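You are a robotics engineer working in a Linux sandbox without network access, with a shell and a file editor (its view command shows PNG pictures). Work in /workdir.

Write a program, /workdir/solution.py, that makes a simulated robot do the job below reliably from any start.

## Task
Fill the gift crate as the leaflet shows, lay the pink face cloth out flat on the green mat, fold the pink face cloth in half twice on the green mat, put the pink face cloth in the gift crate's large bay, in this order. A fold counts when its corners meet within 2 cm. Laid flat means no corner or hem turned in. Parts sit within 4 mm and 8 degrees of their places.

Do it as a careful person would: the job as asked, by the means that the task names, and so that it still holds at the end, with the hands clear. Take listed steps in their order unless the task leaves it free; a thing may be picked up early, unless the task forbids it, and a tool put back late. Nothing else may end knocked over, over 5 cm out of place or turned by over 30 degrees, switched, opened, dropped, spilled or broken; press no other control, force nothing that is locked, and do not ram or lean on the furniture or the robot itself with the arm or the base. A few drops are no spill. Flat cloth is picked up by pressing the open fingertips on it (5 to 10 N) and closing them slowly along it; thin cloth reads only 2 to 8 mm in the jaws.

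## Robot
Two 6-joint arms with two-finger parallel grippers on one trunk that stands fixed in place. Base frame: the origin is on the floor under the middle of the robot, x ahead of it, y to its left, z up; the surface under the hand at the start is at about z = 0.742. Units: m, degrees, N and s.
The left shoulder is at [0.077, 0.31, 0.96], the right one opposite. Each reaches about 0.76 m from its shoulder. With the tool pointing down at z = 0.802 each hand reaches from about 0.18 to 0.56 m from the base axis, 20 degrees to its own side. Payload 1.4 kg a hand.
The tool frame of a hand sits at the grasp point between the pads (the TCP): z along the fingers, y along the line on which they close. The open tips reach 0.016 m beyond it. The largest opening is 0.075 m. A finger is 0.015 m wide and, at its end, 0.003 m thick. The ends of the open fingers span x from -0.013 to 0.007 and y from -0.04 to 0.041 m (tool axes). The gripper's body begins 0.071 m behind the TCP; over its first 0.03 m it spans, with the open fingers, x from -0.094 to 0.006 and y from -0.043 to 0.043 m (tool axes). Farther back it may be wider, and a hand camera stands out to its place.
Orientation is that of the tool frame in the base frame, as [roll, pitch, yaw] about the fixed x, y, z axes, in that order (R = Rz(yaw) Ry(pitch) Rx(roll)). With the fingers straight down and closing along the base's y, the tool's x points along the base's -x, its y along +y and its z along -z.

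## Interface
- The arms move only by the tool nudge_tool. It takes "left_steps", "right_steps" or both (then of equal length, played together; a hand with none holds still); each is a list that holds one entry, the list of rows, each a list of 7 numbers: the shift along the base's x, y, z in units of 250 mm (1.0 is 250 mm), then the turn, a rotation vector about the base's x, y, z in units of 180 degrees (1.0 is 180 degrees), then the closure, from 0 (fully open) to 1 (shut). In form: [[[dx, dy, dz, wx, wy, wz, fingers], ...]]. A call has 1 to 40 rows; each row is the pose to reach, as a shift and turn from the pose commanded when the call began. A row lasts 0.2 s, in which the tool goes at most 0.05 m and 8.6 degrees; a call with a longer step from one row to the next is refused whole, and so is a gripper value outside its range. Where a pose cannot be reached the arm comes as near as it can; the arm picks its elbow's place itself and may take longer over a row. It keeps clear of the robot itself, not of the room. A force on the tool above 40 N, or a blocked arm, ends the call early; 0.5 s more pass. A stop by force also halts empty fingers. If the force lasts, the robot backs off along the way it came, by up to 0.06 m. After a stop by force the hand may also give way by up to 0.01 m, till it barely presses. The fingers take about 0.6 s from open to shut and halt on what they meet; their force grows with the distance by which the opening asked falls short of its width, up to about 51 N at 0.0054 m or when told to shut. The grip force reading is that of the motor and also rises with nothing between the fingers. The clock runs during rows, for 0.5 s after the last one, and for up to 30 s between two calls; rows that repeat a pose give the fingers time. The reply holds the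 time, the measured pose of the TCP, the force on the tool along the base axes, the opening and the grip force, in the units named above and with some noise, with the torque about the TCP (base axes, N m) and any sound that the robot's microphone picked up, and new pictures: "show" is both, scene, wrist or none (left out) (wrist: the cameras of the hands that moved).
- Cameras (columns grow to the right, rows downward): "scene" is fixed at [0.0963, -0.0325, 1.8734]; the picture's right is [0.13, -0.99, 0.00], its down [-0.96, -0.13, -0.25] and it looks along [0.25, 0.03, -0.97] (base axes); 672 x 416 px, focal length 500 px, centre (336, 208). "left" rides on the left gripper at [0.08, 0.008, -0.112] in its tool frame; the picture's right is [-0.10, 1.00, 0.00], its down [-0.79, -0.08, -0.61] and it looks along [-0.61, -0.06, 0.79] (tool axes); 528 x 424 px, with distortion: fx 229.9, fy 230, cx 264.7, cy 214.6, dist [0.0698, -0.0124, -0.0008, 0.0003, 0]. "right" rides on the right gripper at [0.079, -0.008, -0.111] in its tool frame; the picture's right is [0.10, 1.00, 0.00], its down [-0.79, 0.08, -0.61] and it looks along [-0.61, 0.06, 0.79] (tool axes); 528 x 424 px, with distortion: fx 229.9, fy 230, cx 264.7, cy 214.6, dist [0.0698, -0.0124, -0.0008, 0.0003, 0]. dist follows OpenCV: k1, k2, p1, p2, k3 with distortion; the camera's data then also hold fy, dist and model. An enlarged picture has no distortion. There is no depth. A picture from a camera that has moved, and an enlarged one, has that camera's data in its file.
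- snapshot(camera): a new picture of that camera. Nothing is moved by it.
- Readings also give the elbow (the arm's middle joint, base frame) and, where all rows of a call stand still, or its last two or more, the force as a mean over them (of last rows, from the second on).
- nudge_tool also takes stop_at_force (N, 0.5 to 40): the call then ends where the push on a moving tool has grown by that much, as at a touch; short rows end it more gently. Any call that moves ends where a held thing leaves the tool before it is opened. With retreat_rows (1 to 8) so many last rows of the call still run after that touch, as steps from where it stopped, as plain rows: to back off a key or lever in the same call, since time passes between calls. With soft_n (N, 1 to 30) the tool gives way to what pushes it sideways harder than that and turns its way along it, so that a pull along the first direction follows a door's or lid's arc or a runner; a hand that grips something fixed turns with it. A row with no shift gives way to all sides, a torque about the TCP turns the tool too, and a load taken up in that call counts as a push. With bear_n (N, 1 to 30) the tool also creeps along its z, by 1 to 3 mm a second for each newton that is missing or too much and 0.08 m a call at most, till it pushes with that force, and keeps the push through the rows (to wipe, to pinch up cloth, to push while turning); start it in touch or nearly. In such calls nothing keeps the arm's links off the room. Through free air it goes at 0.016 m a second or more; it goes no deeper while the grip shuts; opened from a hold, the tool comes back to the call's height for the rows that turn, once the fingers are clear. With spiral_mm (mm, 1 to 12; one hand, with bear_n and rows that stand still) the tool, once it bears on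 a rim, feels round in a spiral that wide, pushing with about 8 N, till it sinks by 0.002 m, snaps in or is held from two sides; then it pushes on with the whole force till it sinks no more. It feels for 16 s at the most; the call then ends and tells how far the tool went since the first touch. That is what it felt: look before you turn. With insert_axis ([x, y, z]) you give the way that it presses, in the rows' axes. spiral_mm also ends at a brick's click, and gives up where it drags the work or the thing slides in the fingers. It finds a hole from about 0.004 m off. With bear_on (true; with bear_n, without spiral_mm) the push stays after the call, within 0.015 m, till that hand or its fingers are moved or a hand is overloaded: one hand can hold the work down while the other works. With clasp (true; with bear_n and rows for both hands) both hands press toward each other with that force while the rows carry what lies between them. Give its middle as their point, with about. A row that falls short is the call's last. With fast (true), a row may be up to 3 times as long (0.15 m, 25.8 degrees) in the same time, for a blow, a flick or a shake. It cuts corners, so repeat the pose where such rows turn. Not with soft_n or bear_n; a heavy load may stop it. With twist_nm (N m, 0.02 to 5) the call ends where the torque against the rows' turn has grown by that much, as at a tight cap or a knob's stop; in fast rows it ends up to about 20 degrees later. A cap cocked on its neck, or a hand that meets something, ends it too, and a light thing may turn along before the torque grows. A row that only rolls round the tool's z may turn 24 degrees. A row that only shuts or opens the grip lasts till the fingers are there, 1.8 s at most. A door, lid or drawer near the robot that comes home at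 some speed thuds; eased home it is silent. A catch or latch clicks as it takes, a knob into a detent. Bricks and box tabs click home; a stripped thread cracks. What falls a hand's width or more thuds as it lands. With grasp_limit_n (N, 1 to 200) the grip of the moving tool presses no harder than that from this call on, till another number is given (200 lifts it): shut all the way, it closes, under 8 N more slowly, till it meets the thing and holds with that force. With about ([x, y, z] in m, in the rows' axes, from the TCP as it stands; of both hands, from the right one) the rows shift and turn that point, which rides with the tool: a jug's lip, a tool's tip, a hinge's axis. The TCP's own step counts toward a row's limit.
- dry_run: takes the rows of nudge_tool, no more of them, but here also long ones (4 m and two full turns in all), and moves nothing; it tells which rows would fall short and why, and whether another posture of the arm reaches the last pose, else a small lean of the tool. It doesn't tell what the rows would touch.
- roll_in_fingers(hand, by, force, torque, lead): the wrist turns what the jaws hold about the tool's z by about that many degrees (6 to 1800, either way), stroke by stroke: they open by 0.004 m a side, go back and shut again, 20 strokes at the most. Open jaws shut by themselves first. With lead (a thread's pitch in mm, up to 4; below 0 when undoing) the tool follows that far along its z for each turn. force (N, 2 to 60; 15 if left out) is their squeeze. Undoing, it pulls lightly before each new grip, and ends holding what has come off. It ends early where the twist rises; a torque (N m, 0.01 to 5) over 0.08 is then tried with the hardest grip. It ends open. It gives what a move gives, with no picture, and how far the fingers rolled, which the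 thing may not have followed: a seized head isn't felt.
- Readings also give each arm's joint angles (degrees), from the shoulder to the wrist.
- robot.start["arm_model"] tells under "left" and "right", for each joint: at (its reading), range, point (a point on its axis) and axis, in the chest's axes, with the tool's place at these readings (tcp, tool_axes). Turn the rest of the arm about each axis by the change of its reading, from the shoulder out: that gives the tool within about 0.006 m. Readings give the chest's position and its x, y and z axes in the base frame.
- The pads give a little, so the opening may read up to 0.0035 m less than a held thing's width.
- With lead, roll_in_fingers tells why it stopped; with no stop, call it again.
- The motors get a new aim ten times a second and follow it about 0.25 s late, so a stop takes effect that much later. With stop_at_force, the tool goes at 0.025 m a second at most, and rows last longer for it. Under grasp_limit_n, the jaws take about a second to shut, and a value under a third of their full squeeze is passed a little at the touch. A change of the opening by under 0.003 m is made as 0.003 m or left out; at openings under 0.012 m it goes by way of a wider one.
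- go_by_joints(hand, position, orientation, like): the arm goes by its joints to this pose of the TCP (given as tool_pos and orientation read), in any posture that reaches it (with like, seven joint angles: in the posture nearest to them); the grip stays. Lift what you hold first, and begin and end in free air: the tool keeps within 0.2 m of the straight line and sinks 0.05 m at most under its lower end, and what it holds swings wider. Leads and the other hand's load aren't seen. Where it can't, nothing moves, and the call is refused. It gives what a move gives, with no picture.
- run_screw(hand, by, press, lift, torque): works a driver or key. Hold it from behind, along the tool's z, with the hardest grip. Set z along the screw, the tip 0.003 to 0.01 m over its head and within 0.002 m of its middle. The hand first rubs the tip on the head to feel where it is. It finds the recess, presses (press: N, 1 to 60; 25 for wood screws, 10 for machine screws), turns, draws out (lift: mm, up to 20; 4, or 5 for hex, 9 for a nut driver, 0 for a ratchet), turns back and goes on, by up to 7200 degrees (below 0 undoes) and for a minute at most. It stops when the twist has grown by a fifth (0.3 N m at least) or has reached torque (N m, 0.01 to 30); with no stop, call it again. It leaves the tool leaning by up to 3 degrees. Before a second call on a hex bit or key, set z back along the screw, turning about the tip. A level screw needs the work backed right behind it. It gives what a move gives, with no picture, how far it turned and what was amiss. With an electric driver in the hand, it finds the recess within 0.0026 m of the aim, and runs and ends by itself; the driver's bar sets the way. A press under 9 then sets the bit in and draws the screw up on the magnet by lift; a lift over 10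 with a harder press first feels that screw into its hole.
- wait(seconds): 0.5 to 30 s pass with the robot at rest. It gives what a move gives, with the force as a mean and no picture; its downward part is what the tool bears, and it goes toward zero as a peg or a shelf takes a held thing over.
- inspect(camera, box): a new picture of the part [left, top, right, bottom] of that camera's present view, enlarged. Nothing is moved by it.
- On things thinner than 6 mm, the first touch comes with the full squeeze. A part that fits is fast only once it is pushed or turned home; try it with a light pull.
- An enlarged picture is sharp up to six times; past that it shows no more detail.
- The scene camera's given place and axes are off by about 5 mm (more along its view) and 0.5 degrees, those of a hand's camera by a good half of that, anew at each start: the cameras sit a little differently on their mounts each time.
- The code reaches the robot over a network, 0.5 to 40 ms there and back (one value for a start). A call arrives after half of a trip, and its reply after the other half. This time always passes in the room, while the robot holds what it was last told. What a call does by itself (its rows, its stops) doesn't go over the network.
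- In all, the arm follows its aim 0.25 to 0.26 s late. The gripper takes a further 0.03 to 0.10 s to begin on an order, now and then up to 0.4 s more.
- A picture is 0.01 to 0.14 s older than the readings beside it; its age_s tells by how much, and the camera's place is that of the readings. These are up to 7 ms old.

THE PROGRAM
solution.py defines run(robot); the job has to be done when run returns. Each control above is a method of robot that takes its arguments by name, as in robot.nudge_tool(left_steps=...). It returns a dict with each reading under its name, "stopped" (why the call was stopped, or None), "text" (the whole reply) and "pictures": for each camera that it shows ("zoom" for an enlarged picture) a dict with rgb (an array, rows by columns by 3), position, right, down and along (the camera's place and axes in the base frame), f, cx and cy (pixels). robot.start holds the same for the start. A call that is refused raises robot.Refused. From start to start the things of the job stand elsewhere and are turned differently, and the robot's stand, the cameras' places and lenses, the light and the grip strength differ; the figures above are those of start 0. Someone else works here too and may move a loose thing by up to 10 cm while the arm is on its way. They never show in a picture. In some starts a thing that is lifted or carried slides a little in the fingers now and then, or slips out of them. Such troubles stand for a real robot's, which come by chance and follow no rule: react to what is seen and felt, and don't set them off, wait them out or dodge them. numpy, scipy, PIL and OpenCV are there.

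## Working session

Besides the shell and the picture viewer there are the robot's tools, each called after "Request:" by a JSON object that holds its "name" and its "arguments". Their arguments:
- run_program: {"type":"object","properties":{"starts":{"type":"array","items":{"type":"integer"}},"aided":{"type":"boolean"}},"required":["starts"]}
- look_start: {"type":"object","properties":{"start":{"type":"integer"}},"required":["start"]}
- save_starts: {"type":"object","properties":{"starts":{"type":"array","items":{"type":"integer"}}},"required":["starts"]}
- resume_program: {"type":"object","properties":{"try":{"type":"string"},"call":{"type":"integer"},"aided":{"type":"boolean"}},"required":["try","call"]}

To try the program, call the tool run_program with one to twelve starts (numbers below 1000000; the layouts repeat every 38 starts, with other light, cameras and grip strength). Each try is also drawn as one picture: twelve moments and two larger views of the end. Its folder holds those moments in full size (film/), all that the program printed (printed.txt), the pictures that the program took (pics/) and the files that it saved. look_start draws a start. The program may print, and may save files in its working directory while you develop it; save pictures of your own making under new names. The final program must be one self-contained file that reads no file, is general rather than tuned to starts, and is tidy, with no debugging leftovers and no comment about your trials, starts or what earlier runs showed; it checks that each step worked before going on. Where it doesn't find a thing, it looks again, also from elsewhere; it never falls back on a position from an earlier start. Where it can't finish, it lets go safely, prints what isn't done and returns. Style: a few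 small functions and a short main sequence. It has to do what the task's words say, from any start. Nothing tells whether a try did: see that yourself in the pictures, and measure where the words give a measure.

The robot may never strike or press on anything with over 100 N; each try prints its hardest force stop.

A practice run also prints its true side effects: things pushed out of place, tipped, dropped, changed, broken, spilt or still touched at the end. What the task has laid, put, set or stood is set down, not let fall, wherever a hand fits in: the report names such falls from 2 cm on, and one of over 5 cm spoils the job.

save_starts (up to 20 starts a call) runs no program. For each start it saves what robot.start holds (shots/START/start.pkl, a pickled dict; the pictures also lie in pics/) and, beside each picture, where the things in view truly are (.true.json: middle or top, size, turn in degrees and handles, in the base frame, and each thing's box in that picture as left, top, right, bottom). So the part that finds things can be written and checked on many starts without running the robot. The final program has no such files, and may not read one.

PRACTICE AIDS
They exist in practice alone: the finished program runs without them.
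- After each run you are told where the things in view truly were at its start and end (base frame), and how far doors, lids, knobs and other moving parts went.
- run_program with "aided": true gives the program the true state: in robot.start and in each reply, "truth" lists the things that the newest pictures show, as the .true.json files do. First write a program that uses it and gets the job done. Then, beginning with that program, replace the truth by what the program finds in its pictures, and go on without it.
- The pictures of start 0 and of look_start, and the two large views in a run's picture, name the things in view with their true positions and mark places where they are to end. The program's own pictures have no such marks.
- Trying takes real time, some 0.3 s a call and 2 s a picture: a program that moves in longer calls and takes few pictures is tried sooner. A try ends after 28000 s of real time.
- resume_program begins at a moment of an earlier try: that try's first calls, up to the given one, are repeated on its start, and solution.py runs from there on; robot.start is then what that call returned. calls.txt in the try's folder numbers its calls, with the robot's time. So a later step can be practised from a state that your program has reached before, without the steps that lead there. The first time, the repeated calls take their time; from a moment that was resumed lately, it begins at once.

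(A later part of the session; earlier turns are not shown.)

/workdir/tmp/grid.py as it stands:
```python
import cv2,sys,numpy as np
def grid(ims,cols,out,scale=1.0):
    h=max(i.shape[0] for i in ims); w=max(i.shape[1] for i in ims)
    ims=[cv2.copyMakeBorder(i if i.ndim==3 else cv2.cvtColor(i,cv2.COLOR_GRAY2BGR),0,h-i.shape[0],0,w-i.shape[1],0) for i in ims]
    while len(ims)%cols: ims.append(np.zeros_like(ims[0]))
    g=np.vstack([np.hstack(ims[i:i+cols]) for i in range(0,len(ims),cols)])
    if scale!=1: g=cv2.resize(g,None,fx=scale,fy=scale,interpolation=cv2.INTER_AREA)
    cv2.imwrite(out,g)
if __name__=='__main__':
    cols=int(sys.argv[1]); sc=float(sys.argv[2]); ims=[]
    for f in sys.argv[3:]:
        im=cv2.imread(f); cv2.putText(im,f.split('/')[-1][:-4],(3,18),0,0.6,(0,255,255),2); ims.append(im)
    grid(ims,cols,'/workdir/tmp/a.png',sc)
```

View /workdir/tmp/a.png

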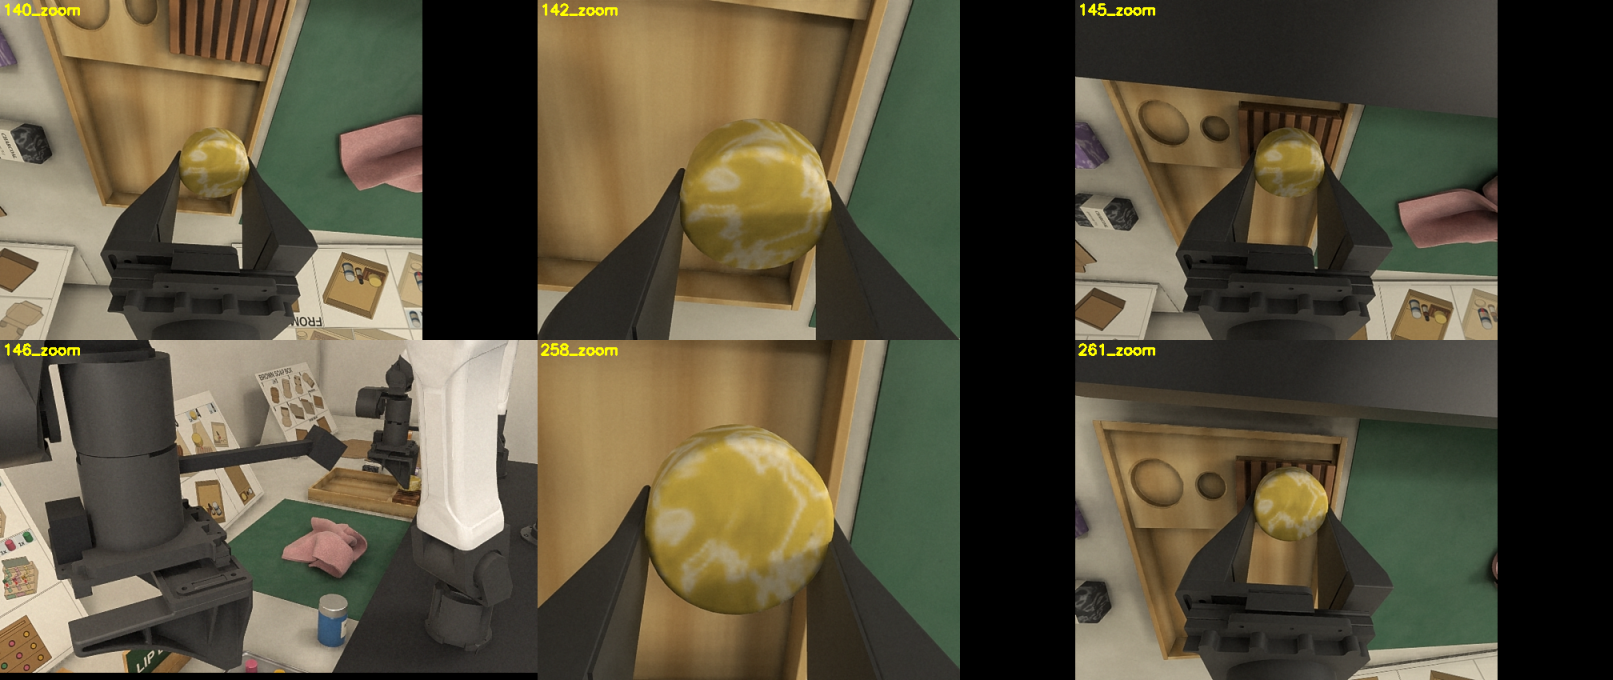

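```bash
cd /workdir && sed -n 1,110p src/b_view.py; grep -h "crate lack" runs/04[678]_start*/log.txt; grep -l "crate lack" runs/04[678]_start*/log.txt; cat runs/048_start27/pics/145_zoom.json
```

```text
# ---------------------------------------------------------------- pictures

@dataclass
class View:
    """A picture without distortion, its camera's pose, the colour of the table, and a mask of what is hidden."""
    rgb: np.ndarray
    position: np.ndarray
    axes: np.ndarray
    f: float
    centre: np.ndarray
    white: np.ndarray = None
    hidden: np.ndarray = None

    def project(self, points):
        local = (np.asarray(points) - self.position) @ self.axes
        return self.centre + self.f * local[..., :2] / np.maximum(local[..., 2:], 1e-3)

    def rays(self, pixels):
        return at((np.asarray(pixels) - self.centre) / self.f, 1.0) @ self.axes.T

    def on_plane(self, pixels, z):
        rays = self.rays(pixels)
        return self.position + rays * (z - self.position[2]) / np.minimum(rays[..., 2:], -1e-3)

    def sample(self, image, pixels):
        """The image's values at these pixels, of any shape."""
        flat = np.clip(pixels.reshape(-1, 2), -9, 9999).astype(np.float32)
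        rows = np.resize(flat, (-(-len(flat) // 512), 512, 2))
        values = cv2.remap(image, rows, None, cv2.INTER_LINEAR, borderMode=cv2.BORDER_REPLICATE)
        return values.reshape(-1, *image.shape[2:])[:len(flat)].reshape(*pixels.shape[:-1], *image.shape[2:])

    def shows(self, pixels):
        inside = ((pixels > 1) & (pixels < np.array(self.rgb.shape[1::-1]) - 2)).all(-1)
        return inside & (self.sample(self.hidden, pixels) == 0)

    def tint(self, rgb):
        """Log red/green, log blue/green and log brightness, all relative to the table."""
        return log_colour(rgb) - self.white

    def shifted(self, twist, pivot):
        turn = rot(twist[3:])
        return replace(self, position=pivot + twist[:3] + turn @ (self.position - pivot), axes=turn @ self.axes)

    def covered(self, pieces, margin):
        """A mask of what these convex bodies cover, grown by margin pixels."""
        mask = np.zeros(self.rgb.shape[:2], np.uint8)
        for piece in pieces:
            if ((piece - self.position) @ self.axes[:, 2]).max() > 0:
                cv2.fillConvexPoly(mask, cv2.convexHull(np.int32(self.project(piece).clip(-9000, 9000).round())), 1)
        return cv2.dilate(mask, disc(margin))

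    def without(self, pieces):
        return replace(self, hidden=self.hidden | self.covered(pieces, self.f / 100))


def disc(radius):
    return cv2.getStructuringElement(cv2.MORPH_ELLIPSE, (2 * int(radius) + 1,) * 2)


def log_colour(rgb):
    r, g, b = np.moveaxis(np.log(np.maximum(rgb, 0) + 4), -1, 0)
    return np.stack([r - g, b - g, g], -1)


def table_white(rgb, last):
    """The colour of the table: the bright, nearly grey part of a picture. Without one, the last known tint."""
    colour = log_colour(rgb[::4, ::4]).reshape(-1, 3)
    reach = 0.2 if last is None else 0.09
    tint = np.array([0.05, -0.11]) if last is None else last[:2]
    grey = colour[(length(colour[:, :2] - tint) < reach) & (colour[:, 2] > np.percentile(colour[:, 2], 60))
                  & (colour[:, 2] > 4.4) & (colour[:, 2] < 5.5)]
    if len(grey) > 0.04 * len(colour):
        return np.median(grey, 0)
    return np.r_[tint, 5.0 if last is None else last[2]]


def ramp(value, zero, one):
    return np.clip((value - zero) / (one - zero), 0, 1)


def has_hue(c, low, high):
    """How surely a tint is coloured, with a hue in this range: 0 is yellowish green, 90 is red, -135 is blue."""
    hue = np.degrees(np.arctan2(c[..., 0], -c[..., 1]))
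    return ramp(length(c[..., :2]), 0.1, 0.18) * ramp(hue, low - 3, low + 3) * ramp(hue, high + 3, high - 3)


def is_green(c):
    return ramp(c[..., 0], -0.1, -0.2) * ramp(c[..., 1], 0.12, 0.04)


def is_pink(c):
    return has_hue(c, 76, 125)


def is_yellow(c):
    return has_hue(c, -2, 21)


def is_wood(c):
    return has_hue(c, 20, 40)


def is_brown(c):
    return has_hue(c, 35, 68) * ramp(c[..., 2], -0.25, -0.45)


def is_blue(c):
    return has_hue(c, -170, -112)

 38    65 crate lack 0.0129 moved 0.0131 True
 45    68 crate lack 0.0126 moved 0.0179 True
 62    96 crate lack 0.0159 moved 0.0164 True
 38    67 crate lack 0.0120 moved 0.0117
 55   102 crate lack 0.0092 moved 0.0148
 38    65 crate lack 0.0138 moved 0.0184
runs/047_start10/log.txt
runs/047_start13/log.txt
runs/047_start23/log.txt
runs/048_start27/log.txt
runs/048_start29/log.txt
runs/048_start35/log.txt
{"position": [0.1499, -0.3094, 0.9305], "right": [-0.0841, 0.9964, 0.0058], "down": [0.8007, 0.0641, 0.5956], "along": [0.5931, 0.0547, -0.8032], "f": 241.2, "cx": 264.8, "cy": 214.4, "age_s": 0.039}
```

```bash
cd /workdir && python3 tmp/grid.py 4 0.62 runs/048_start27/pics/{198,203,209,213,215,218,221,225,234,241,243,246}_zoom.png; awk '($1>=157 && $1<=206) || ($1=="TEXT" && $2>160 && $2<200)' runs/048_start27/log.txt | cut -c1-200; tail -5 runs/048_start27/printed.txt | cut -c1-400
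```

```text
157   239 PLAN round soap 5.2 right yaw 90 lean -0 roll 0 gap 75 to [229,-309,779] yaw -0 tip 0.0
160   243 hover True [2.3, -1.2, -0.5] err [1.1, 0.5, -0.5] tilt 0 fit 1.0/0.85
163   247 down [0.2, 1.9, -0.4] gap 0.0502
168   254 held [0.8, -0.1, -0.6] [0. 0. 0.] err [0.5, 0.7, 0.4] tilt 1 fit 0.7/0.90
  TEXT 173 nudge_tool right hand out of reach, approached as far as the arm can: row 1 (row 1: the arm would meet the robot's body; short by 0.01 m and 0.0 degrees)
178   261 held [-0.1, -0.1, -0.2] [0. 0. 0.] err [-0.5, 0.0, 2.2] tilt 1 fit 0.6/0.99
  TEXT 179 nudge_tool right hand out of reach, approached as far as the arm can: row 1 (row 1: the arm would meet the robot's body; short by 0.03 m and 0.0 degrees)
184   265 held [0.1, 0.1, -0.1] [0. 0. 0.] err [-0.4, 0.1, 1.7] tilt 1 fit 0.6/0.99
  TEXT 185 nudge_tool right hand out of reach, approached as far as the arm can: row 1 (row 1: the arm would meet the robot's body; short by 0.03 m and 0.0 degrees)
190   269 held [0.0, -0.1, 0.0] [0. 0. 0.] err [-0.1, 0.1, 1.9] tilt 1 fit 0.6/0.98
  TEXT 191 nudge_tool right hand out of reach, approached as far as the arm can: row 1 (row 1: the arm would meet the robot's body; short by 0.029 m and 0.0 degrees)
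193   271 held [0.1, 0.1, 0.2] [0. 0. 0.] err [0.1, -0.0, 1.9] tilt 1 fit 0.6/0.98
197   279 stood 11.1 fit 0.6/0.98
199   282 PLAN round soap 5.4 right yaw 91 lean -0 roll 0 gap 75 to [229,-309,779] yaw -0 tip 0.0
202   284 hover True [-1.9, 3.7, 0.9] err [-0.3, 3.9, -5.1] tilt 16 fit 1.0/0.80
205   289 down [0.7, 1.9, 0.8] gap 0.0506
Not done: filling the crate; folding the cloth and laying it in the bay; checking the crate (the round soap is not in its place).
clock 848
```

View /workdir/tmp/a.png

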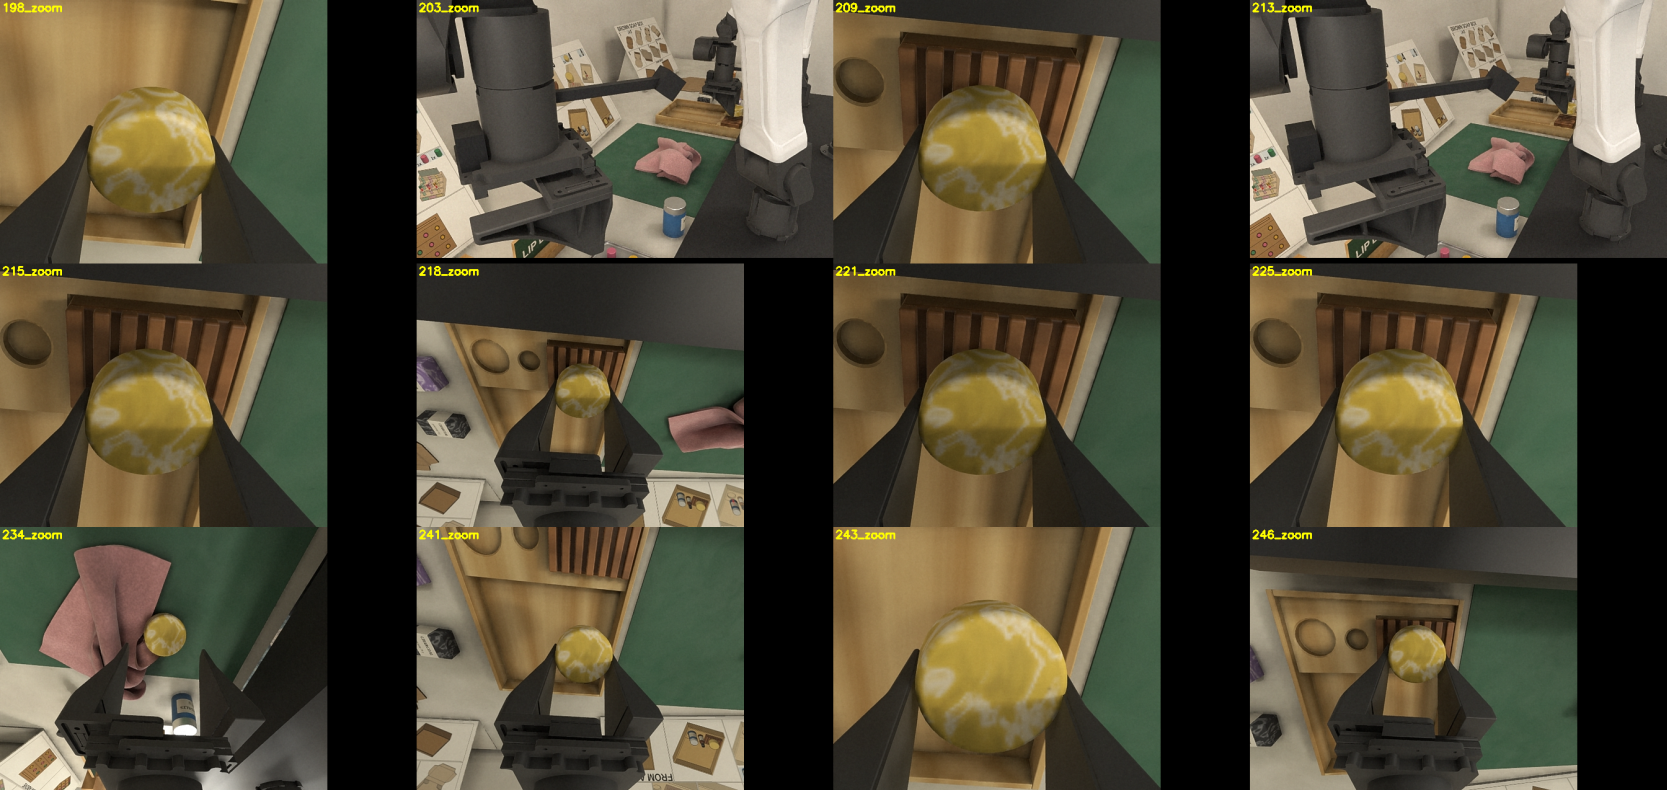

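```bash
cd /workdir && cat src/i_fold.py src/j_main.py
```

```text
# ---------------------------------------------------------------- handling the cloth

@dataclass
class Pinch:
    """Where a hand sets its open fingers down. Given an outward way, only the finger on that side moves, and the
    hand rolls by up to scoop degrees to keep it on the mat."""
    goal: Goal
    outward: np.ndarray = field(default_factory=lambda: np.zeros(2))
    scoop: float = 0.0


def tips_of(rig, arm):
    position, turn = rig.pose(arm)
    return position + TIP * turn[:, 2]


def tips_ease(bench, arm, goal):
    """The room (m) that a hand has at this goal, up to what is enough; a degree to a joint's limit counts as 1 mm."""
    rig = bench.rig
    if arm.slack(goal.position, goal.turn) < -12:
        return 0.001 * arm.slack(goal.position, goal.turn)
    read = rig.reading(arm, goal.position, goal.turn)
    points, radii = hand_points(goal.position, goal.turn, 0.05)
    off_crate = bench.crate.beyond(points)
    free = np.maximum(points[:, 2] - 0.812, 0.045 - np.minimum(rig.off_mat(points), off_crate))
    walls = np.maximum(abs(off_crate + CRATE_WALL / 2) - CRATE_WALL / 2, points[:, 2] - RIM_Z)
    room = np.min([free, walls, rig.off_leaflets(points) + 0.008] + [part.distance(points) for part in bench.seated], 0) - radii
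    return min(room.min(), off_stand(*read, 0.05), 0.001 * arm.slack(*read), 0.006)


def best_goal(bench, arm, tips, yaw, lean, askew=30, roll=np.zeros(3)):
    """A goal for the fingertips with about this yaw, lean and roll, as reach and room allow, and a score for it."""
    best = (-1.0, None)
    ways = itertools.product(np.arange(-askew, askew + 1, 7.5), np.arange(-10, 46, 5), np.linspace(1, 0, 1 + int(10 * length(roll))))
    for cost, turned, leaning, part in sorted((3e-5 * abs(t) + 6e-5 * abs(l - lean) + 0.003 * (1 - p), t, l, p) for t, l, p in ways):
        if 0.006 - cost <= best[0]:
            break
        turn = rot(part * roll) @ fingers_down(yaw + turned, leaning)
        goal = Goal(tips - TIP * turn[:, 2], turn)
        best = max(best, (tips_ease(bench, arm, goal) - cost, goal), key=lambda pair: pair[0])
    return best


def roll_of(turn):
    """By how many degrees the jaws are out of level."""
    return np.degrees(np.arcsin(abs(turn[2, 1])))


def dip(outward, scoop, gap=0.0):
    """The roll, of up to scoop degrees, that sets the outer fingertip lower than the inner one by four pressed layers."""
    return min(np.arcsin(0.011 / max(gap, 0.011)), np.radians(scoop)) * np.cross(UP, at(outward, 0))


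def finger_rows(arm, outward, opening, count, scoop=0.0):
    """Rows that bring the fingers to an opening while the inner one stays where it is."""
    inner = np.sign(arm.turn[:2, 1] @ outward) * np.array([0, -0.5, 0])
    still, rows = arm.position + arm.turn @ (inner * arm.gap + TIP * UP), []
    for gap in np.linspace(arm.gap, opening, count):
        turn = rot(dip(outward, scoop, gap) - dip(outward, scoop, arm.gap)) @ arm.turn
        rows.append((still - turn @ (inner * gap + TIP * UP), turn, gap))
    return in_steps({arm: rows}, 0.04, 0.14)[arm]


def pinch(rig, cloth, pinches, opening, layers=1, gaps=(0.0015, 0.011)):
    """Press the open fingertips on the cloth and shut them. Returns where each hand set down, or None unless all end
    between these gaps."""
    for arm in rig.arms:
        if arm not in pinches:
            rig.park(arm)
    goals = {arm: one.goal for arm, one in pinches.items()}
    for arm, goal in goals.items():
        rig.travel(arm, goal.position + 0.065 * UP, goal.turn, opening, floor=0.8)
    if cloth.has_moved(rig, [rig.look(arm.name) for arm in goals] + [rig.look("scene", at(cloth.outline, MAT_Z))]):
        note(rig, 'cloth has moved')
        return None
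    rig.settle({arm: Goal(goal.position + (0.013 + LAYER * layers) * UP, goal.turn) for arm, goal in goals.items()}, 0.002,
               stop_at_force=15)
    for arm in goals:
        for force in (4, 7):
            if tips_of(rig, arm)[2] > MAT_Z + 0.006 + LAYER * layers:
                rig.shift(arm, (MAT_Z - 0.015 - tips_of(rig, arm)[2]) * UP, stop_at_force=force)
    brief(rig, ' touch', list(goals))
    places = {arm: tips_of(rig, arm)[:2] for arm in goals}
    for _ in range(3):
        rows = {arm: finger_rows(arm, one.outward, 0, 11, one.scoop) for arm, one in pinches.items()}
        if not rig.play({arm: path[:1] * 2 + path for arm, path in rows.items()}, bear_n=7, insert_axis=[0, 0, -1]):
            break
    brief(rig, ' shut', list(goals))
    if all(arm.opening == 0 and gaps[0] < arm.gap < gaps[1] for arm in goals):
        return places
    release(rig, goals)
    return None


def draw(bench, paths):
    """Move the fingertips along paths of stops as best_goal takes them, by hand."""
    stopped = bench.rig.move({arm: [best_goal(bench, arm, *stop)[1] for stop in path] for arm, path in paths.items()}, 0.08)
    brief(bench.rig, ' draw', list(paths))
    if stopped and "force" in stopped:
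        raise Trouble("the cloth is caught")


def release(rig, arms, opening=OPEN, ahead=np.zeros(2), brush=0.0):
    """Open the fingers so that only the one ahead moves, brush on that way over the cloth, and lift them."""
    note(rig, f'roll {[round(roll_of(rig.pose(arm)[1])) for arm in arms]}')
    rig.play({arm: finger_rows(arm, ahead, opening, 10, roll_of(rig.pose(arm)[1])) for arm in arms})
    film(rig, 'open')
    rig.through({arm: [(arm.position + at(brush * ahead, rise), arm.turn, opening) for rise in (0.006, 0.08)] for arm in arms}, 0.08)


def folding_place(rig):
    """Where on the mat the open cloth is best reached: not too near the robot, and a little to one side."""
    wanted = np.array([0.395 - 0.25 * max(abs(rig.mat[1]) - 0.15, 0), 0.07 if rig.mat[1] > 0 else -0.07])
    return rig.on_mat(*np.clip((wanted - rig.mat) @ spin(rig.mat_yaw)[:2, :2], [-0.025, -0.02], [0.04, 0.045]))


def arms_apart(goals):
    """The room between the two arms with their hands at these goals."""
    bodies = []
    for arm, goal in goals.items():
        points, radii = hand_points(goal.position, goal.turn)
        elbow, wrist = (line[0] for line in arm.forward(arm.inverse(goal.position, goal.turn))[2][2:4])
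        bodies.append((np.r_[points, np.linspace(elbow, wrist, 8)], np.r_[radii, [0.05] * 8]))
    (one, one_radii), (two, two_radii) = bodies
    return (length(one[:, None] - two) - one_radii[:, None] - two_radii).min()


def corner_grips(bench, cloth, inset):
    """Pinches of two corners that seem to share a side, the most promising first, each pair with the side it faces:
    1 away from the robot, -1 toward it."""
    found = []
    for left, right in itertools.permutations(cloth.bare_corners(), 2):
        across, yaw = length(left.place - right.place), wrap(bearing(left.place - right.place) - 90)
        sides = (cloth.outline - left.place) @ heading(yaw)
        if 0.11 < across < CLOTH + 0.012 and abs(yaw) < 100:
            eases, goals = zip(*(best_goal(bench, arm, at(corner.place + inset * corner.inward, MAT_Z + 0.003), yaw, 20, 45)
                                 for arm, corner in zip(bench.rig.arms, (left, right))))
            goals = dict(zip(bench.rig.arms, goals))
            ease, facing = min(*eases, arms_apart(goals) - 0.03), 1 if sides.mean() < 0 else -1
            score = 2 * (left.score + right.score) + 4 * across - 3 * min(sides.max(), -sides.min()) + 30 * ease - abs(yaw) / 400
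            if ease > -0.012:
                found.append((score + 0.1 * facing, facing, {arm: Pinch(goal) for arm, goal in goals.items()}))
    note(bench.rig, 'grips ' + str([(round(float(s), 2), f) for s, f, _ in sorted(found, key=lambda pair: -pair[0])[:4]]))
    return [grip[1:] for grip in sorted(found, key=lambda grip: -grip[0])]


def shake_out(bench, cloth, misses):
    """Lift the tangled or badly folded cloth by one sheet near a corner till it hangs, and draw it out over the mat."""
    rig, frame = bench.rig, cloth.frame(bench.rig.mat_yaw)
    place = frame[0] + (0.042 + 0.006 * (misses % 3)) * unit(cloth.middle - frame[0])
    ways = [(*best_goal(bench, arm, at(place, MAT_Z + 0.008), rig.mat_yaw, 10, 60), arm) for arm in rig.arms]
    _, goal, arm = max(ways, key=lambda way: way[0] - 0.01 * way[2].distance(place))
    if not pinch(rig, cloth, {arm: Pinch(goal)}, min(0.03 + 0.005 * misses, 0.06), 2, (0.0015, 0.03)):
        return None
    middle, start = folding_place(rig), tips_of(rig, arm)
    way = heading(rig.mat_yaw + 50 * arm.side)
    stops = [start + 0.1 * UP, at(start, 1.12), at(middle - 0.13 * way, 1.11), at(middle - 0.1 * way, 0.99),
             at(middle + 0.03 * way, 0.85), at(middle + 0.13 * way, 0.768)]
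    for leg in (stops[:3], stops[3:]):
        draw(bench, {arm: [(tips, rig.mat_yaw, 20) for tips in leg]})
        film(rig, 'shake')
    release(rig, [arm])
    return rectangle((0.3, 0.3), middle)


def spread(bench, cloth, misses):
    """Lift the cloth by two corners, and lay it down again with these ahead. Each earlier miss alters the pinch."""
    rig, size = bench.rig, (0.8, 1.0)[misses % 2]
    grips = corner_grips(bench, cloth, 0.032 * size)[misses // 2:]
    if not grips:
        return shake_out(bench, cloth, misses)
    facing, pinches = grips[0]
    if not pinch(rig, cloth, pinches, 0.05 * size):
        return None
    apart = min(length(tips_of(rig, rig.left) - tips_of(rig, rig.right)) + 0.04, CLOTH - 0.065 * size)
    middle, axes = folding_place(rig), spin(rig.mat_yaw)[:2, :2]
    rig.through({arm: [(arm.position + 0.08 * UP, arm.turn, 0)] for arm in rig.arms}, 0.1)
    for stops in ([(0.02, 1.0), (-0.16, 1.01)], [(-0.115, 0.955), (-0.035, 0.87), (0.045, 0.785), (0.065, 0.768), (0.095, 0.766)]):
        draw(bench, {arm: [(at(middle + axes @ [facing * x, arm.side * apart / 2], z), rig.mat_yaw, 10 + 15 * facing)
                           for x, z in stops] for arm in rig.arms})
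    release(rig, rig.arms)
    return rectangle((CLOTH + 0.02, CLOTH + 0.02), middle, rig.mat_yaw)


def edge_pinch(bench, arm, edge, outward, depth, opening, yaw, lean, scoop=0.0):
    """A pinch with one finger at this depth from an edge, and the other pushing the edge toward it from outside."""
    tips = at(edge + (opening / 2 - depth) * outward, MAT_Z + 0.003)
    goal = best_goal(bench, arm, tips, yaw, lean, 15, dip(outward, scoop, opening))[1]
    across = unit(goal.turn[:2, 1]) * np.sign(goal.turn[:2, 1] @ outward)
    goal.position[:2] += opening / 2 * (across - outward)
    return Pinch(goal, across, scoop)


def turn_over(bench, cloth, pinches, opening, layers, start, end, watched, allowance):
    """Pinch an edge and lay it over so that the point start comes onto end. Each hand watches a corner that stays."""
    rig, back = bench.rig, unit(start - end)
    places = pinch(rig, cloth, pinches, opening, layers)
    if not places:
        return False
    firsts, lasts = {arm: tips_of(rig, arm)[:2] for arm in pinches}, {}
    for arm, one in pinches.items():
        held = places[arm] - opening / 2 * one.outward - start
        lasts[arm] = end + held + (allowance - 2 * held @ back) * back
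    low = 0.012 + 0.01 * layers
    for leg in ([(0.04, 0.03, 0), (0.2, 0.07, 0), (0.5, 0.09, 0), (0.72, 0.068, 15)], [(0.9, low + 0.012, 35), (1.0, low, 40)]):
        draw(bench, {arm: [(at(firsts[arm] + share * (lasts[arm] - firsts[arm]), MAT_Z + height),
                            bearing(np.cross(at(back, 0), UP) * np.sign(np.cross(at(back, 0), UP) @ -one.goal.turn[:, 0])), 15,
                            15 * (layers == 1), dip(-back, roll)) for share, height, roll in leg] for arm, one in pinches.items()})
        for arm in pinches if leg[0][0] < 0.5 else []:
            slid = watched[arm].slide(rig.look(arm.name))
            note_slide(rig, arm, watched[arm], slid)
            lasts[arm] += slid
            watched[arm].corners[:, :2] += slid
    film(rig, f'fold{layers}')
    release(rig, pinches, 0.05, -back, 0.03)
    return True


def fold_toward_robot(bench, cloth, _misses):
    """Fold the open cloth's far corners onto its near ones, with both hands."""
    rig, corners = bench.rig, cloth.frame(bench.rig.mat_yaw)
    far, near = corners[[1, 2]].mean(0), corners[[0, 3]].mean(0)
    yaw = bearing(far - near)
    pinches = {arm: edge_pinch(bench, arm, corner + 0.014 * heading(yaw - 90 * arm.side), heading(yaw + 15 * arm.side),
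                               0.032, 0.04, yaw - 75 * arm.side, 20) for arm, corner in zip(rig.arms, corners[[2, 1]])}
    watched = {arm: Stack(at(corners[[i]], MAT_Z + 0.003), yaw + 135 * arm.side) for arm, i in zip(rig.arms, (3, 0))}
    if not turn_over(bench, cloth, pinches, 0.04, 1, far, near + 0.008 * heading(yaw - 90), watched, -0.006):
        return None
    return (corners + corners[[0, 0, 3, 3]]) / 2


def fold_to_the_right(bench, cloth, _misses):
    """Fold the halved cloth's left pair of corners onto its right one, with the hand that reaches both better."""
    (right, left), corners = cloth.stacks, cloth.frame(bench.rig.mat_yaw)
    outward = unit(left.corners[0, :2] - right.corners[0, :2])
    yaw = bearing(outward) - 90
    edge = left.corners[0, :2] + 0.045 * heading(yaw)
    arm = min(bench.rig.arms, key=lambda arm: max(arm.distance(edge), arm.distance(edge - 0.22 * outward)))
    one = edge_pinch(bench, arm, edge, outward, 0.039, 0.046, yaw, 10, 4)
    if not turn_over(bench, cloth, {arm: one}, 0.046, 2, left.middle, right.middle, {arm: right}, -0.0055 - 0.002 * arm.side):
        return None
    return (corners + corners[[0, 1, 1, 0]]) / 2


def put_in_bay(bench, cloth, _misses):
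    """Take the folded cloth by its open edge, and draw it low over the rim into the large bay, so that it stays taut."""
    def stop(y, z, roll):
        return bench.crate.place(at(BAY + [-0.015, y], z)), bearing(ahead) + 90, 5, 0, dip(ahead, max(roll, 0))

    rig, arm, corners = bench.rig, bench.rig.right, cloth.frame(bench.rig.mat_yaw)
    outward, ahead = unit(corners[:2].mean(0) - corners[2:].mean(0)), -bench.crate.axes[:2, 1]
    yaw = bearing(outward) + 90
    edge = corners[:2].mean(0) - 0.02 * heading(yaw)
    ends = (at(edge - 0.045 * outward, MAT_Z + 0.011), yaw, 5, 0, dip(outward, 30)), stop(-0.022, 0.759, 30)
    scoop = min(roll_of(best_goal(bench, arm, *end)[1].turn) for end in ends)
    note(rig, f'scoop {scoop:.0f}')
    if not pinch(rig, cloth, {arm: edge_pinch(bench, arm, edge, outward, 0.05, 0.06, yaw, 5, scoop)}, 0.06, 4, (0.0095, 0.02)):
        return None
    lifted = tips_of(rig, arm) + at(0.01 * outward, 0.02), yaw, 5, 0, dip(outward, max(scoop - 10, 0))
    draw(bench, {arm: [lifted, stop(0.15, 0.8, scoop - 25)]})
    film(rig, 'hang')
    bench.find_crate(rig.look(arm.name))
    draw(bench, {arm: [stop(0.09, 0.803, scoop - 25), stop(0.05, 0.787, scoop - 10), stop(0.003, 0.767, scoop),
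                       stop(-0.022, tune('low', 0.759, 0.765), scoop)]})
    film(rig, 'bay')
    release(rig, [arm], 0.055, ahead)
    return rectangle((CLOTH / 2, CLOTH / 2), bench.crate.place(at(BAY, 0))[:2], bearing(ahead))


def fold_error(rig, cloth, layers, before):
    """How far apart the corners of the folded cloth are that should meet. They are kept in cloth.stacks."""
    corners = cloth.frame(rig.mat_yaw)
    sides = length(corners - np.roll(corners, 1, 0))
    if abs(sides - CLOTH / np.array([layers / 2, 2] * 2)).max() > 0.035:
        return CLOTH
    yaw = bearing(corners[3] - corners[0]) - 90
    cloth.stacks = [see_stack(rig, corners[i], yaw + turn, layers, before) for i, turn in ((0, -135), (3, 135))[:4 // layers]]
    return max(stack.spread for stack in cloth.stacks)


# ---------------------------------------------------------------- the job

CLOTH_STEPS = (spread, fold_toward_robot, fold_to_the_right, put_in_bay, shake_out)
LAYERS = (1, 1, 2, 4, 4)  # of the cloth, after so many steps
WITHIN = {2: 0.02, 3: 0.017, 4: 0.018}  # how far apart its corners may be seen then
STOWED, SPOILED = 4, -1


def steps_done(bench, cloth, hoped, before, leeway):
    """How many steps the cloth shows as done, where so many are hoped for."""
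    rig, crate = bench.rig, bench.crate
    if hoped == SPOILED:
        return SPOILED
    if hoped < 2:
        return int(cloth.is_flat() and length(cloth.middle - folding_place(rig)) < 0.035)
    in_bay = (abs((at(cloth.outline, RIM_Z) - crate.position) @ crate.axes[:, :2] - BAY) < BAY_SIZE / 2 + 0.004).all()
    done = hoped if in_bay else min(hoped, 3)
    if not in_bay and rig.off_mat(cloth.outline).max() > 0.005:
        return SPOILED
    return done if fold_error(rig, cloth, LAYERS[done], before) < WITHIN[done] + leeway else SPOILED


def fold_and_stow(bench):
    """Spread the cloth, fold it twice and lay it in the bay. It is looked at after each step, and begun anew if need be."""
    rig, expected = bench.rig, rectangle((0.25, 0.3), bench.rig.mat)
    done = misses = spreads = restarts = 0
    cloth = None
    while restarts < 6 and misses < 10 and spreads < 20:
        before = cloth.stacks[0] if done >= 3 and not misses else None
        cloth = see_cloth(rig, LAYERS[done], expected)
        hoped, done = done, steps_done(bench, cloth, done, before, min(0.0015 * restarts, 0.005))
        restarts += done == SPOILED != hoped
        note_stage(bench, cloth, done)
        if done == STOWED:
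            return
        if done == 0 and spreads % 4 == 3 and cloth.area < 0.85 * CLOTH ** 2:
            done = SPOILED
        if done == 3:
            check_crate(bench)
        expected = CLOTH_STEPS[done](bench, cloth, misses)
        if expected is None:
            misses, expected = misses + 1, cloth.frame(0)
        else:
            misses, spreads, done = 0, spreads + 1 if done < 1 else 0, done + 1
    raise Trouble("the cloth does not lie as it should")


def set_things_down(rig):
    """Lower what a hand still holds till it rests, and let it go."""
    for arm in rig.arms:
        if arm.opening == 0:
            lower(rig, arm, tips_of(rig, arm)[2] - MAT_Z - 0.005)
            rig.fingers(arm, OPEN, rows=4)
            rig.shift(arm, 0.08 * UP)


def run(robot):
    rig = Rig(robot)
    bench = Bench(rig)
    steps = [("finding the mat and the crate", find_things), ("filling the crate", fill_crate),
             ("folding the cloth and laying it in the bay", fold_and_stow), ("checking the crate", check_crate)]
    for number, (_, step) in enumerate(steps):
        try:
            step(bench)
        except (Trouble, robot.Refused) as trouble:
            print(f"Not done: {'; '.join(name for name, _ in steps[number:])} ({trouble}).")
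            set_things_down(rig)
            break
    for arm in rig.arms:
        rig.park(arm)
```

```bash
cd /workdir && for d in runs/047_start* runs/048_start*; do [ $d = runs/048_start27 ] && continue; grep -A1 "TEXT" $d/log.txt | grep -v '^--' | sed -e 's/nudge_tool//; s/hand out of reach, approached as far as the arm can//' | cut -c1-150 | paste - - | sed "s|^|${d#runs/} |" | cut -c1-215; done | head -70
```

```text
047_start1   TEXT 114  stopped in row 6 (right hand): the held thing left the tool; the commanded pose is now the measured one	116   197 LOST fit 1.0/1.00
047_start1   TEXT 198  stopped in row 5 (right hand): the held thing left the tool; the commanded pose is now the measured one	200   320 LOST fit 1.0/0.89
047_start1   TEXT 645  stopped in row 4 (left hand): the held thing left the tool; the commanded pose is now the measured one	 draw  l [552,206,1010] f[-6,2,-3] gap0.0 r [549,11,1008] f[-6,-4,-3] gap4.6
047_start1   TEXT 675  left : row 2 (row 2: the arm would meet the other arm; short by 0.017 m and 0.0 degrees)	 touch  l [467,69,748] f[-1,1,2] gap39.9 r [335,3,761] f[-1,1,4] gap40.3
047_start1   TEXT 679  stopped in row 4 (right hand): the held thing left the tool; the commanded pose is now the measured one	  TEXT 680  left : row 2 (row 2: the arm would meet the other arm; short by 0.008 m and 
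047_start1  draw  l [460,80,833] f[4,-3,-1] gap3.8 r [341,5,841] f[-1,1,-2] gap0.0	  TEXT 681  left : row 1 (row 1: the arm would meet the other arm; short by 0.016 m and 4.0 degrees)
047_start1  draw  l [460,81,832] f[4,-2,-1] gap3.8 r [338,6,849] f[3,4,0] gap0.0	  TEXT 685  right : row 1 (row 1: the arm would meet the other arm; short by 0.04 m and 2.0 degrees)
047_start1   TEXT 689  left : row 16 (row 16: the arm would meet the other arm; short by 0.014 m and 5.0 degrees)	700  1240 CLOTH 0.397  [88,175,211,162] [236,196] mid [17,-82] | open 0.4 top 0.796 30[121,200] 21[-5
047_start10   TEXT 148  stopped in row 6 (right hand): the held thing left the tool; the commanded pose is now the measured one	150   227 LOST fit 1.0/1.00
047_start10   TEXT 389  left : row 5 (row 5: the arm would meet the robot's body; short by 0.004 m and 2.0 degrees)	  film open 0.52 0.779 30[13,-13] 21[14,3] 01[15,267] 32[14,251] c1[231,-150]
047_start10   TEXT 391  left : row 1 (row 1: the arm would meet the robot's body; short by 0.015 m and 0.0 degrees)	407   629 CLOTH 0.538  [129,271,132,268] [298,302] mid [-30,2] | open 0.52 top 0.761 30[7,-10] 21[3
047_start13   TEXT 354  left : row 2 (row 2: the arm would meet the robot's body; short by 0.004 m and 0.0 degrees)	  TEXT 356  left : row 1 (row 1: the arm would meet the robot's body; short by 0.038 m and 0.0 degr
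047_start13 370   608 CLOTH 0.526  [129,267,130,268] [294,300] mid [-22,5] | open 0.51 top 0.761 30[4,-10] 21[6,-1] 01[-5,267] 32[-7,258] c1[249,-51]	  TEXT 441  stopped in row 10 (left hand): the held thing left th
047_start13  shut  l [266,-16,753] f[0,0,9] gap1.4	  TEXT 761  left : row 1 (row 1: the arm would meet the robot's body; short by 0.011 m and 0.0 degrees)
047_start13 777  1517 CLOTH 0.542  [136,263,125,264] [293,295] mid [-26,-16] | open 0.52 top 0.763 30[19,-1] 21[-11,-13] 01[3,-267] 32[33,-255] c1[242,193]	
047_start17   TEXT 328  left : row 17 (row 17: the arm can't take that pose from this posture; short by 0.019 m and 3.0 degrees)	 touch  l [584,51,748] f[-3,2,2] gap39.8 r [569,-179,752] f[-3,0,2] gap39.4
047_start17   TEXT 342  stopped in row 10 (left hand): the held thing left the tool; the commanded pose is now the measured one	 draw stopped in row 10 (left hand): the held thing left the tool; the comma l [510,45,
047_start19   TEXT 223  stopped in row 11 (right hand): the held thing left the tool; the commanded pose is now the measured one	 shut  l [404,-91,749] f[-1,2,8] gap2.6 r [496,-268,748] f[-3,0,9] gap3.8
047_start21   TEXT 40  stopped in row 6 (left hand): the held thing left the tool; the commanded pose is now the measured one	 42    66 LOST fit 1.0/0.97
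047_start21   TEXT 82  stopped in row 4 (left hand): the held thing left the tool; the commanded pose is now the measured one	 84   123 LOST fit 0.9/0.99
047_start21   TEXT 320  stopped in row 6 (left hand): the held thing left the tool; the commanded pose is now the measured one	322   454 LOST fit 1.0/0.79
047_start23   TEXT 315  left : row 1 (row 1: the arm would meet the robot's body; short by 0.004 m and 0.0 degrees)	331   545 CLOTH 0.539  [135,265,127,261] [293,295] mid [-28,71] | open 0.53 top 0.761 30[-4,-15] 21
047_start3   TEXT 54  stopped in row 6 (right hand): the held thing left the tool; the commanded pose is now the measured one	 56    81 LOST fit 1.0/0.96
047_start3   TEXT 160  stopped in row 6 (right hand): the held thing left the tool; the commanded pose is now the measured one	162   241 LOST fit 1.0/1.00
047_start3   TEXT 380  left : row 2 (row 2: the arm would meet the robot's body; short by 0.006 m and 0.0 degrees)	396   622 CLOTH 0.545  [135,264,133,264] [292,300] mid [-59,41] | open 0.52 top 0.76 30[1,-14] 21[14
047_start3   TEXT 465  stopped in row 10 (right hand): the held thing left the tool; the commanded pose is now the measured one	 shut  r [305,-189,753] f[0,0,8] gap1.4
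047_start3   TEXT 526  stopped in row 9 (left hand): the held thing left the tool; the commanded pose is now the measured one	 shut  l [424,-27,751] f[-1,0,8] gap8.7 r [495,-196,745] f[-3,0,8] gap3.4
047_start8   TEXT 278  stopped in row 25 (left hand): the force on the tool passed its limit at 40 N (the readings are from after the stop); the commanded pose i	 touch  l [598,71,745] f[4,-2,0] gap39.7 r [581,-152,
047_start8   TEXT 352  left : row 7 (row 7: the arm can't take that pose from this posture; short by 0.004 m and 0.0 degrees)	  film open 0.26 0.786 30[-6,-10] 21[3,-5] 01[8,11] 32[-1,6] c1[318,-138] MAX 17
048_start24   TEXT 259  stopped in row 12 (left hand): the held thing left the tool; the commanded pose is now the measured one	 shut  l [542,62,746] f[0,0,8] gap3.5 r [520,-90,746] f[-3,-1,8] gap3.1
048_start25   TEXT 318  left : row 1 (row 1: the arm would meet the robot's body; short by 0.01 m and 0.0 degrees)	  TEXT 320  left : row 1 (row 1: the arm would meet the robot's body; short by 0.032 m and 0.0 degre
048_start25   TEXT 323  left : row 1 (row 1: the arm would meet the robot's body; short by 0.034 m and 0.0 degrees)	334   530 CLOTH 0.541  [132,265,134,265] [292,301] mid [-78,35] | open 0.53 top 0.76 30[3,-12] 21[8
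048_start25   TEXT 351  left : row 10 (row 10: the arm would meet the robot's body; short by 0.003 m and 5.0 degrees)	355 STACK 2 137 spread 11 true 12 bot [1,0] top [2,2]
048_start25   TEXT 362  left : row 3 (row 3: the arm would meet the robot's body; short by 0.005 m and 0.0 degrees)	 touch  l [294,186,747] f[0,1,3] gap46.2
048_start26   TEXT 341  stopped in row 7 (right hand): the held thing left the tool; the commanded pose is now the measured one	 shut  r [320,-170,748] f[-1,0,8] gap3.6
048_start26   TEXT 426  stopped in row 9 (right hand): the held thing left the tool; the commanded pose is now the measured one	 shut  l [420,90,742] f[-1,0,8] gap4.2 r [330,-37,753] f[-1,-1,8] gap7.0
048_start26   TEXT 474  stopped in row 27 (right hand): the held thing left the tool; the commanded pose is now the measured one	 draw stopped in row 27 (right hand): the held thing left the tool; the comm r [491,-1
048_start26   TEXT 669  right : row 11 (row 11: the arm would meet the robot's body; short by 0.005 m and 4.0 degrees)	673 STACK 2 -138 spread 20 true 8 bot [-2,5] top [9,3]
048_start26   TEXT 723  right : row 11 (row 11: the arm would meet the robot's body; short by 0.003 m and 2.0 degrees)	727 STACK 4 -135 spread 20 true 15 bot [-1,5] top [-3,5]
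048_start26   TEXT 735  stopped in row 8 (right hand): the held thing left the tool; the commanded pose is now the measured one	  TEXT 736  stopped in row 4 (right hand): the held thing left the tool; the commanded 
048_start26   TEXT 737  stopped in row 7 (right hand): the held thing left the tool; the commanded pose is now the measured one	 shut stopped in row 7 (right hand): the held thing left the tool; the comma r [329,-18
048_start29   TEXT 348  right : row 1 (row 1: the arm would meet the robot's body; short by 0.01 m and 0.0 degrees)	364   625 CLOTH 0.543  [134,267,133,264] [293,301] mid [-21,-11] | open 0.52 top 0.762 30[3,-16] 21
048_start29   TEXT 370  right : row 12 (row 12: the arm would meet the robot's body; short by 0.005 m and 6.0 degrees)	374 STACK 2 -134 spread 11 true 10 bot [3,-2] top [3,-3]
048_start29   TEXT 424  right : row 12 (row 12: the arm would meet the robot's body; short by 0.006 m and 7.0 degrees)	428 STACK 4 -130 spread 11 true 9 bot [4,-2] top [2,-1]
048_start30   TEXT 34  right : row 1 (row 1: the arm would meet the robot's body; short by 0.009 m and 1.0 degrees)	  TEXT 35  right : row 1 (row 1: the arm would meet the robot's body; short by 0.021 m and 2.0 degr
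048_start30   TEXT 36  right : row 1 (row 1: the arm would meet the robot's body; short by 0.02 m and 2.0 degrees)	  TEXT 37  right : row 1 (row 1: the arm would meet the robot's body; short by 0.02 m and 1.0 degree
048_start30   TEXT 38  right : row 1 (row 1: the arm would meet the robot's body; short by 0.019 m and 0.0 degrees)	 38    51 down [7.5, -5.7, 39.0] gap 0.0750
048_start30   TEXT 330  left : row 2 (row 2: the arm would meet the robot's body; short by 0.013 m and 0.0 degrees) | right hand out of reach, approached as far a	346   522 CLOTH 0.537  [130,267,132,265] [294,299] m
048_start31   TEXT 140  stopped in row 5 (right hand): the held thing left the tool; the commanded pose is now the measured one	142   207 LOST fit 1.0/1.00
048_start32   TEXT 38  stopped in row 4 (left hand): the held thing left the tool; the commanded pose is now the measured one	 40    71 LOST fit 1.0/0.94
048_start32   TEXT 166  stopped in row 5 (right hand): the held thing left the tool; the commanded pose is now the measured one	168   238 LOST fit 1.0/1.00
048_start32   TEXT 522  stopped in row 6 (right hand): the held thing left the tool; the commanded pose is now the measured one	  TEXT 523  stopped in row 9 (right hand): the held thing left the tool; the commanded 
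048_start32  shut  r [315,-149,755] f[-1,-1,9] gap1.3	  TEXT 617  stopped in row 12 (left hand): the held thing left the tool; the commanded pose is now the measured one
048_start32  shut  l [329,54,746] f[-1,0,8] gap3.6 r [521,-24,746] f[-3,-2,8] gap4.0	
048_start33   TEXT 272  left : row 1 (row 1: the arm would meet the robot's body; short by 0.008 m and 0.0 degrees)	285   476 CLOTH 0.538  [126,265,131,272] [294,301] mid [-75,56] | open 0.51 top 0.76 30[-3,-13] 21[
048_start34   TEXT 40  heard: thud | stopped in row 11 (left hand): the held thing left the tool; the commanded pose is now the measured one	 42    72 LOST fit 1.0/0.97
048_start35   TEXT 308  stopped in row 11 (left hand): the held thing left the tool; the commanded pose is now the measured one	 shut  l [386,0,746] f[-2,2,8] gap4.5 r [412,-154,746] f[-2,0,9] gap3.0
048_start35   TEXT 350  left : row 4 (row 4: the arm would meet the robot's body; short by 0.005 m and 0.0 degrees)	  film open 0.53 0.783 30[22,-19] 21[12,-4] 01[-2,265] 32[8,250] c1[241,-196]
048_start35   TEXT 352  left : row 1 (row 1: the arm would meet the robot's body; short by 0.015 m and 0.0 degrees) | right hand out of reach, approached as far a	368   613 CLOTH 0.538  [135,272,132,258] [293,301] m
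```

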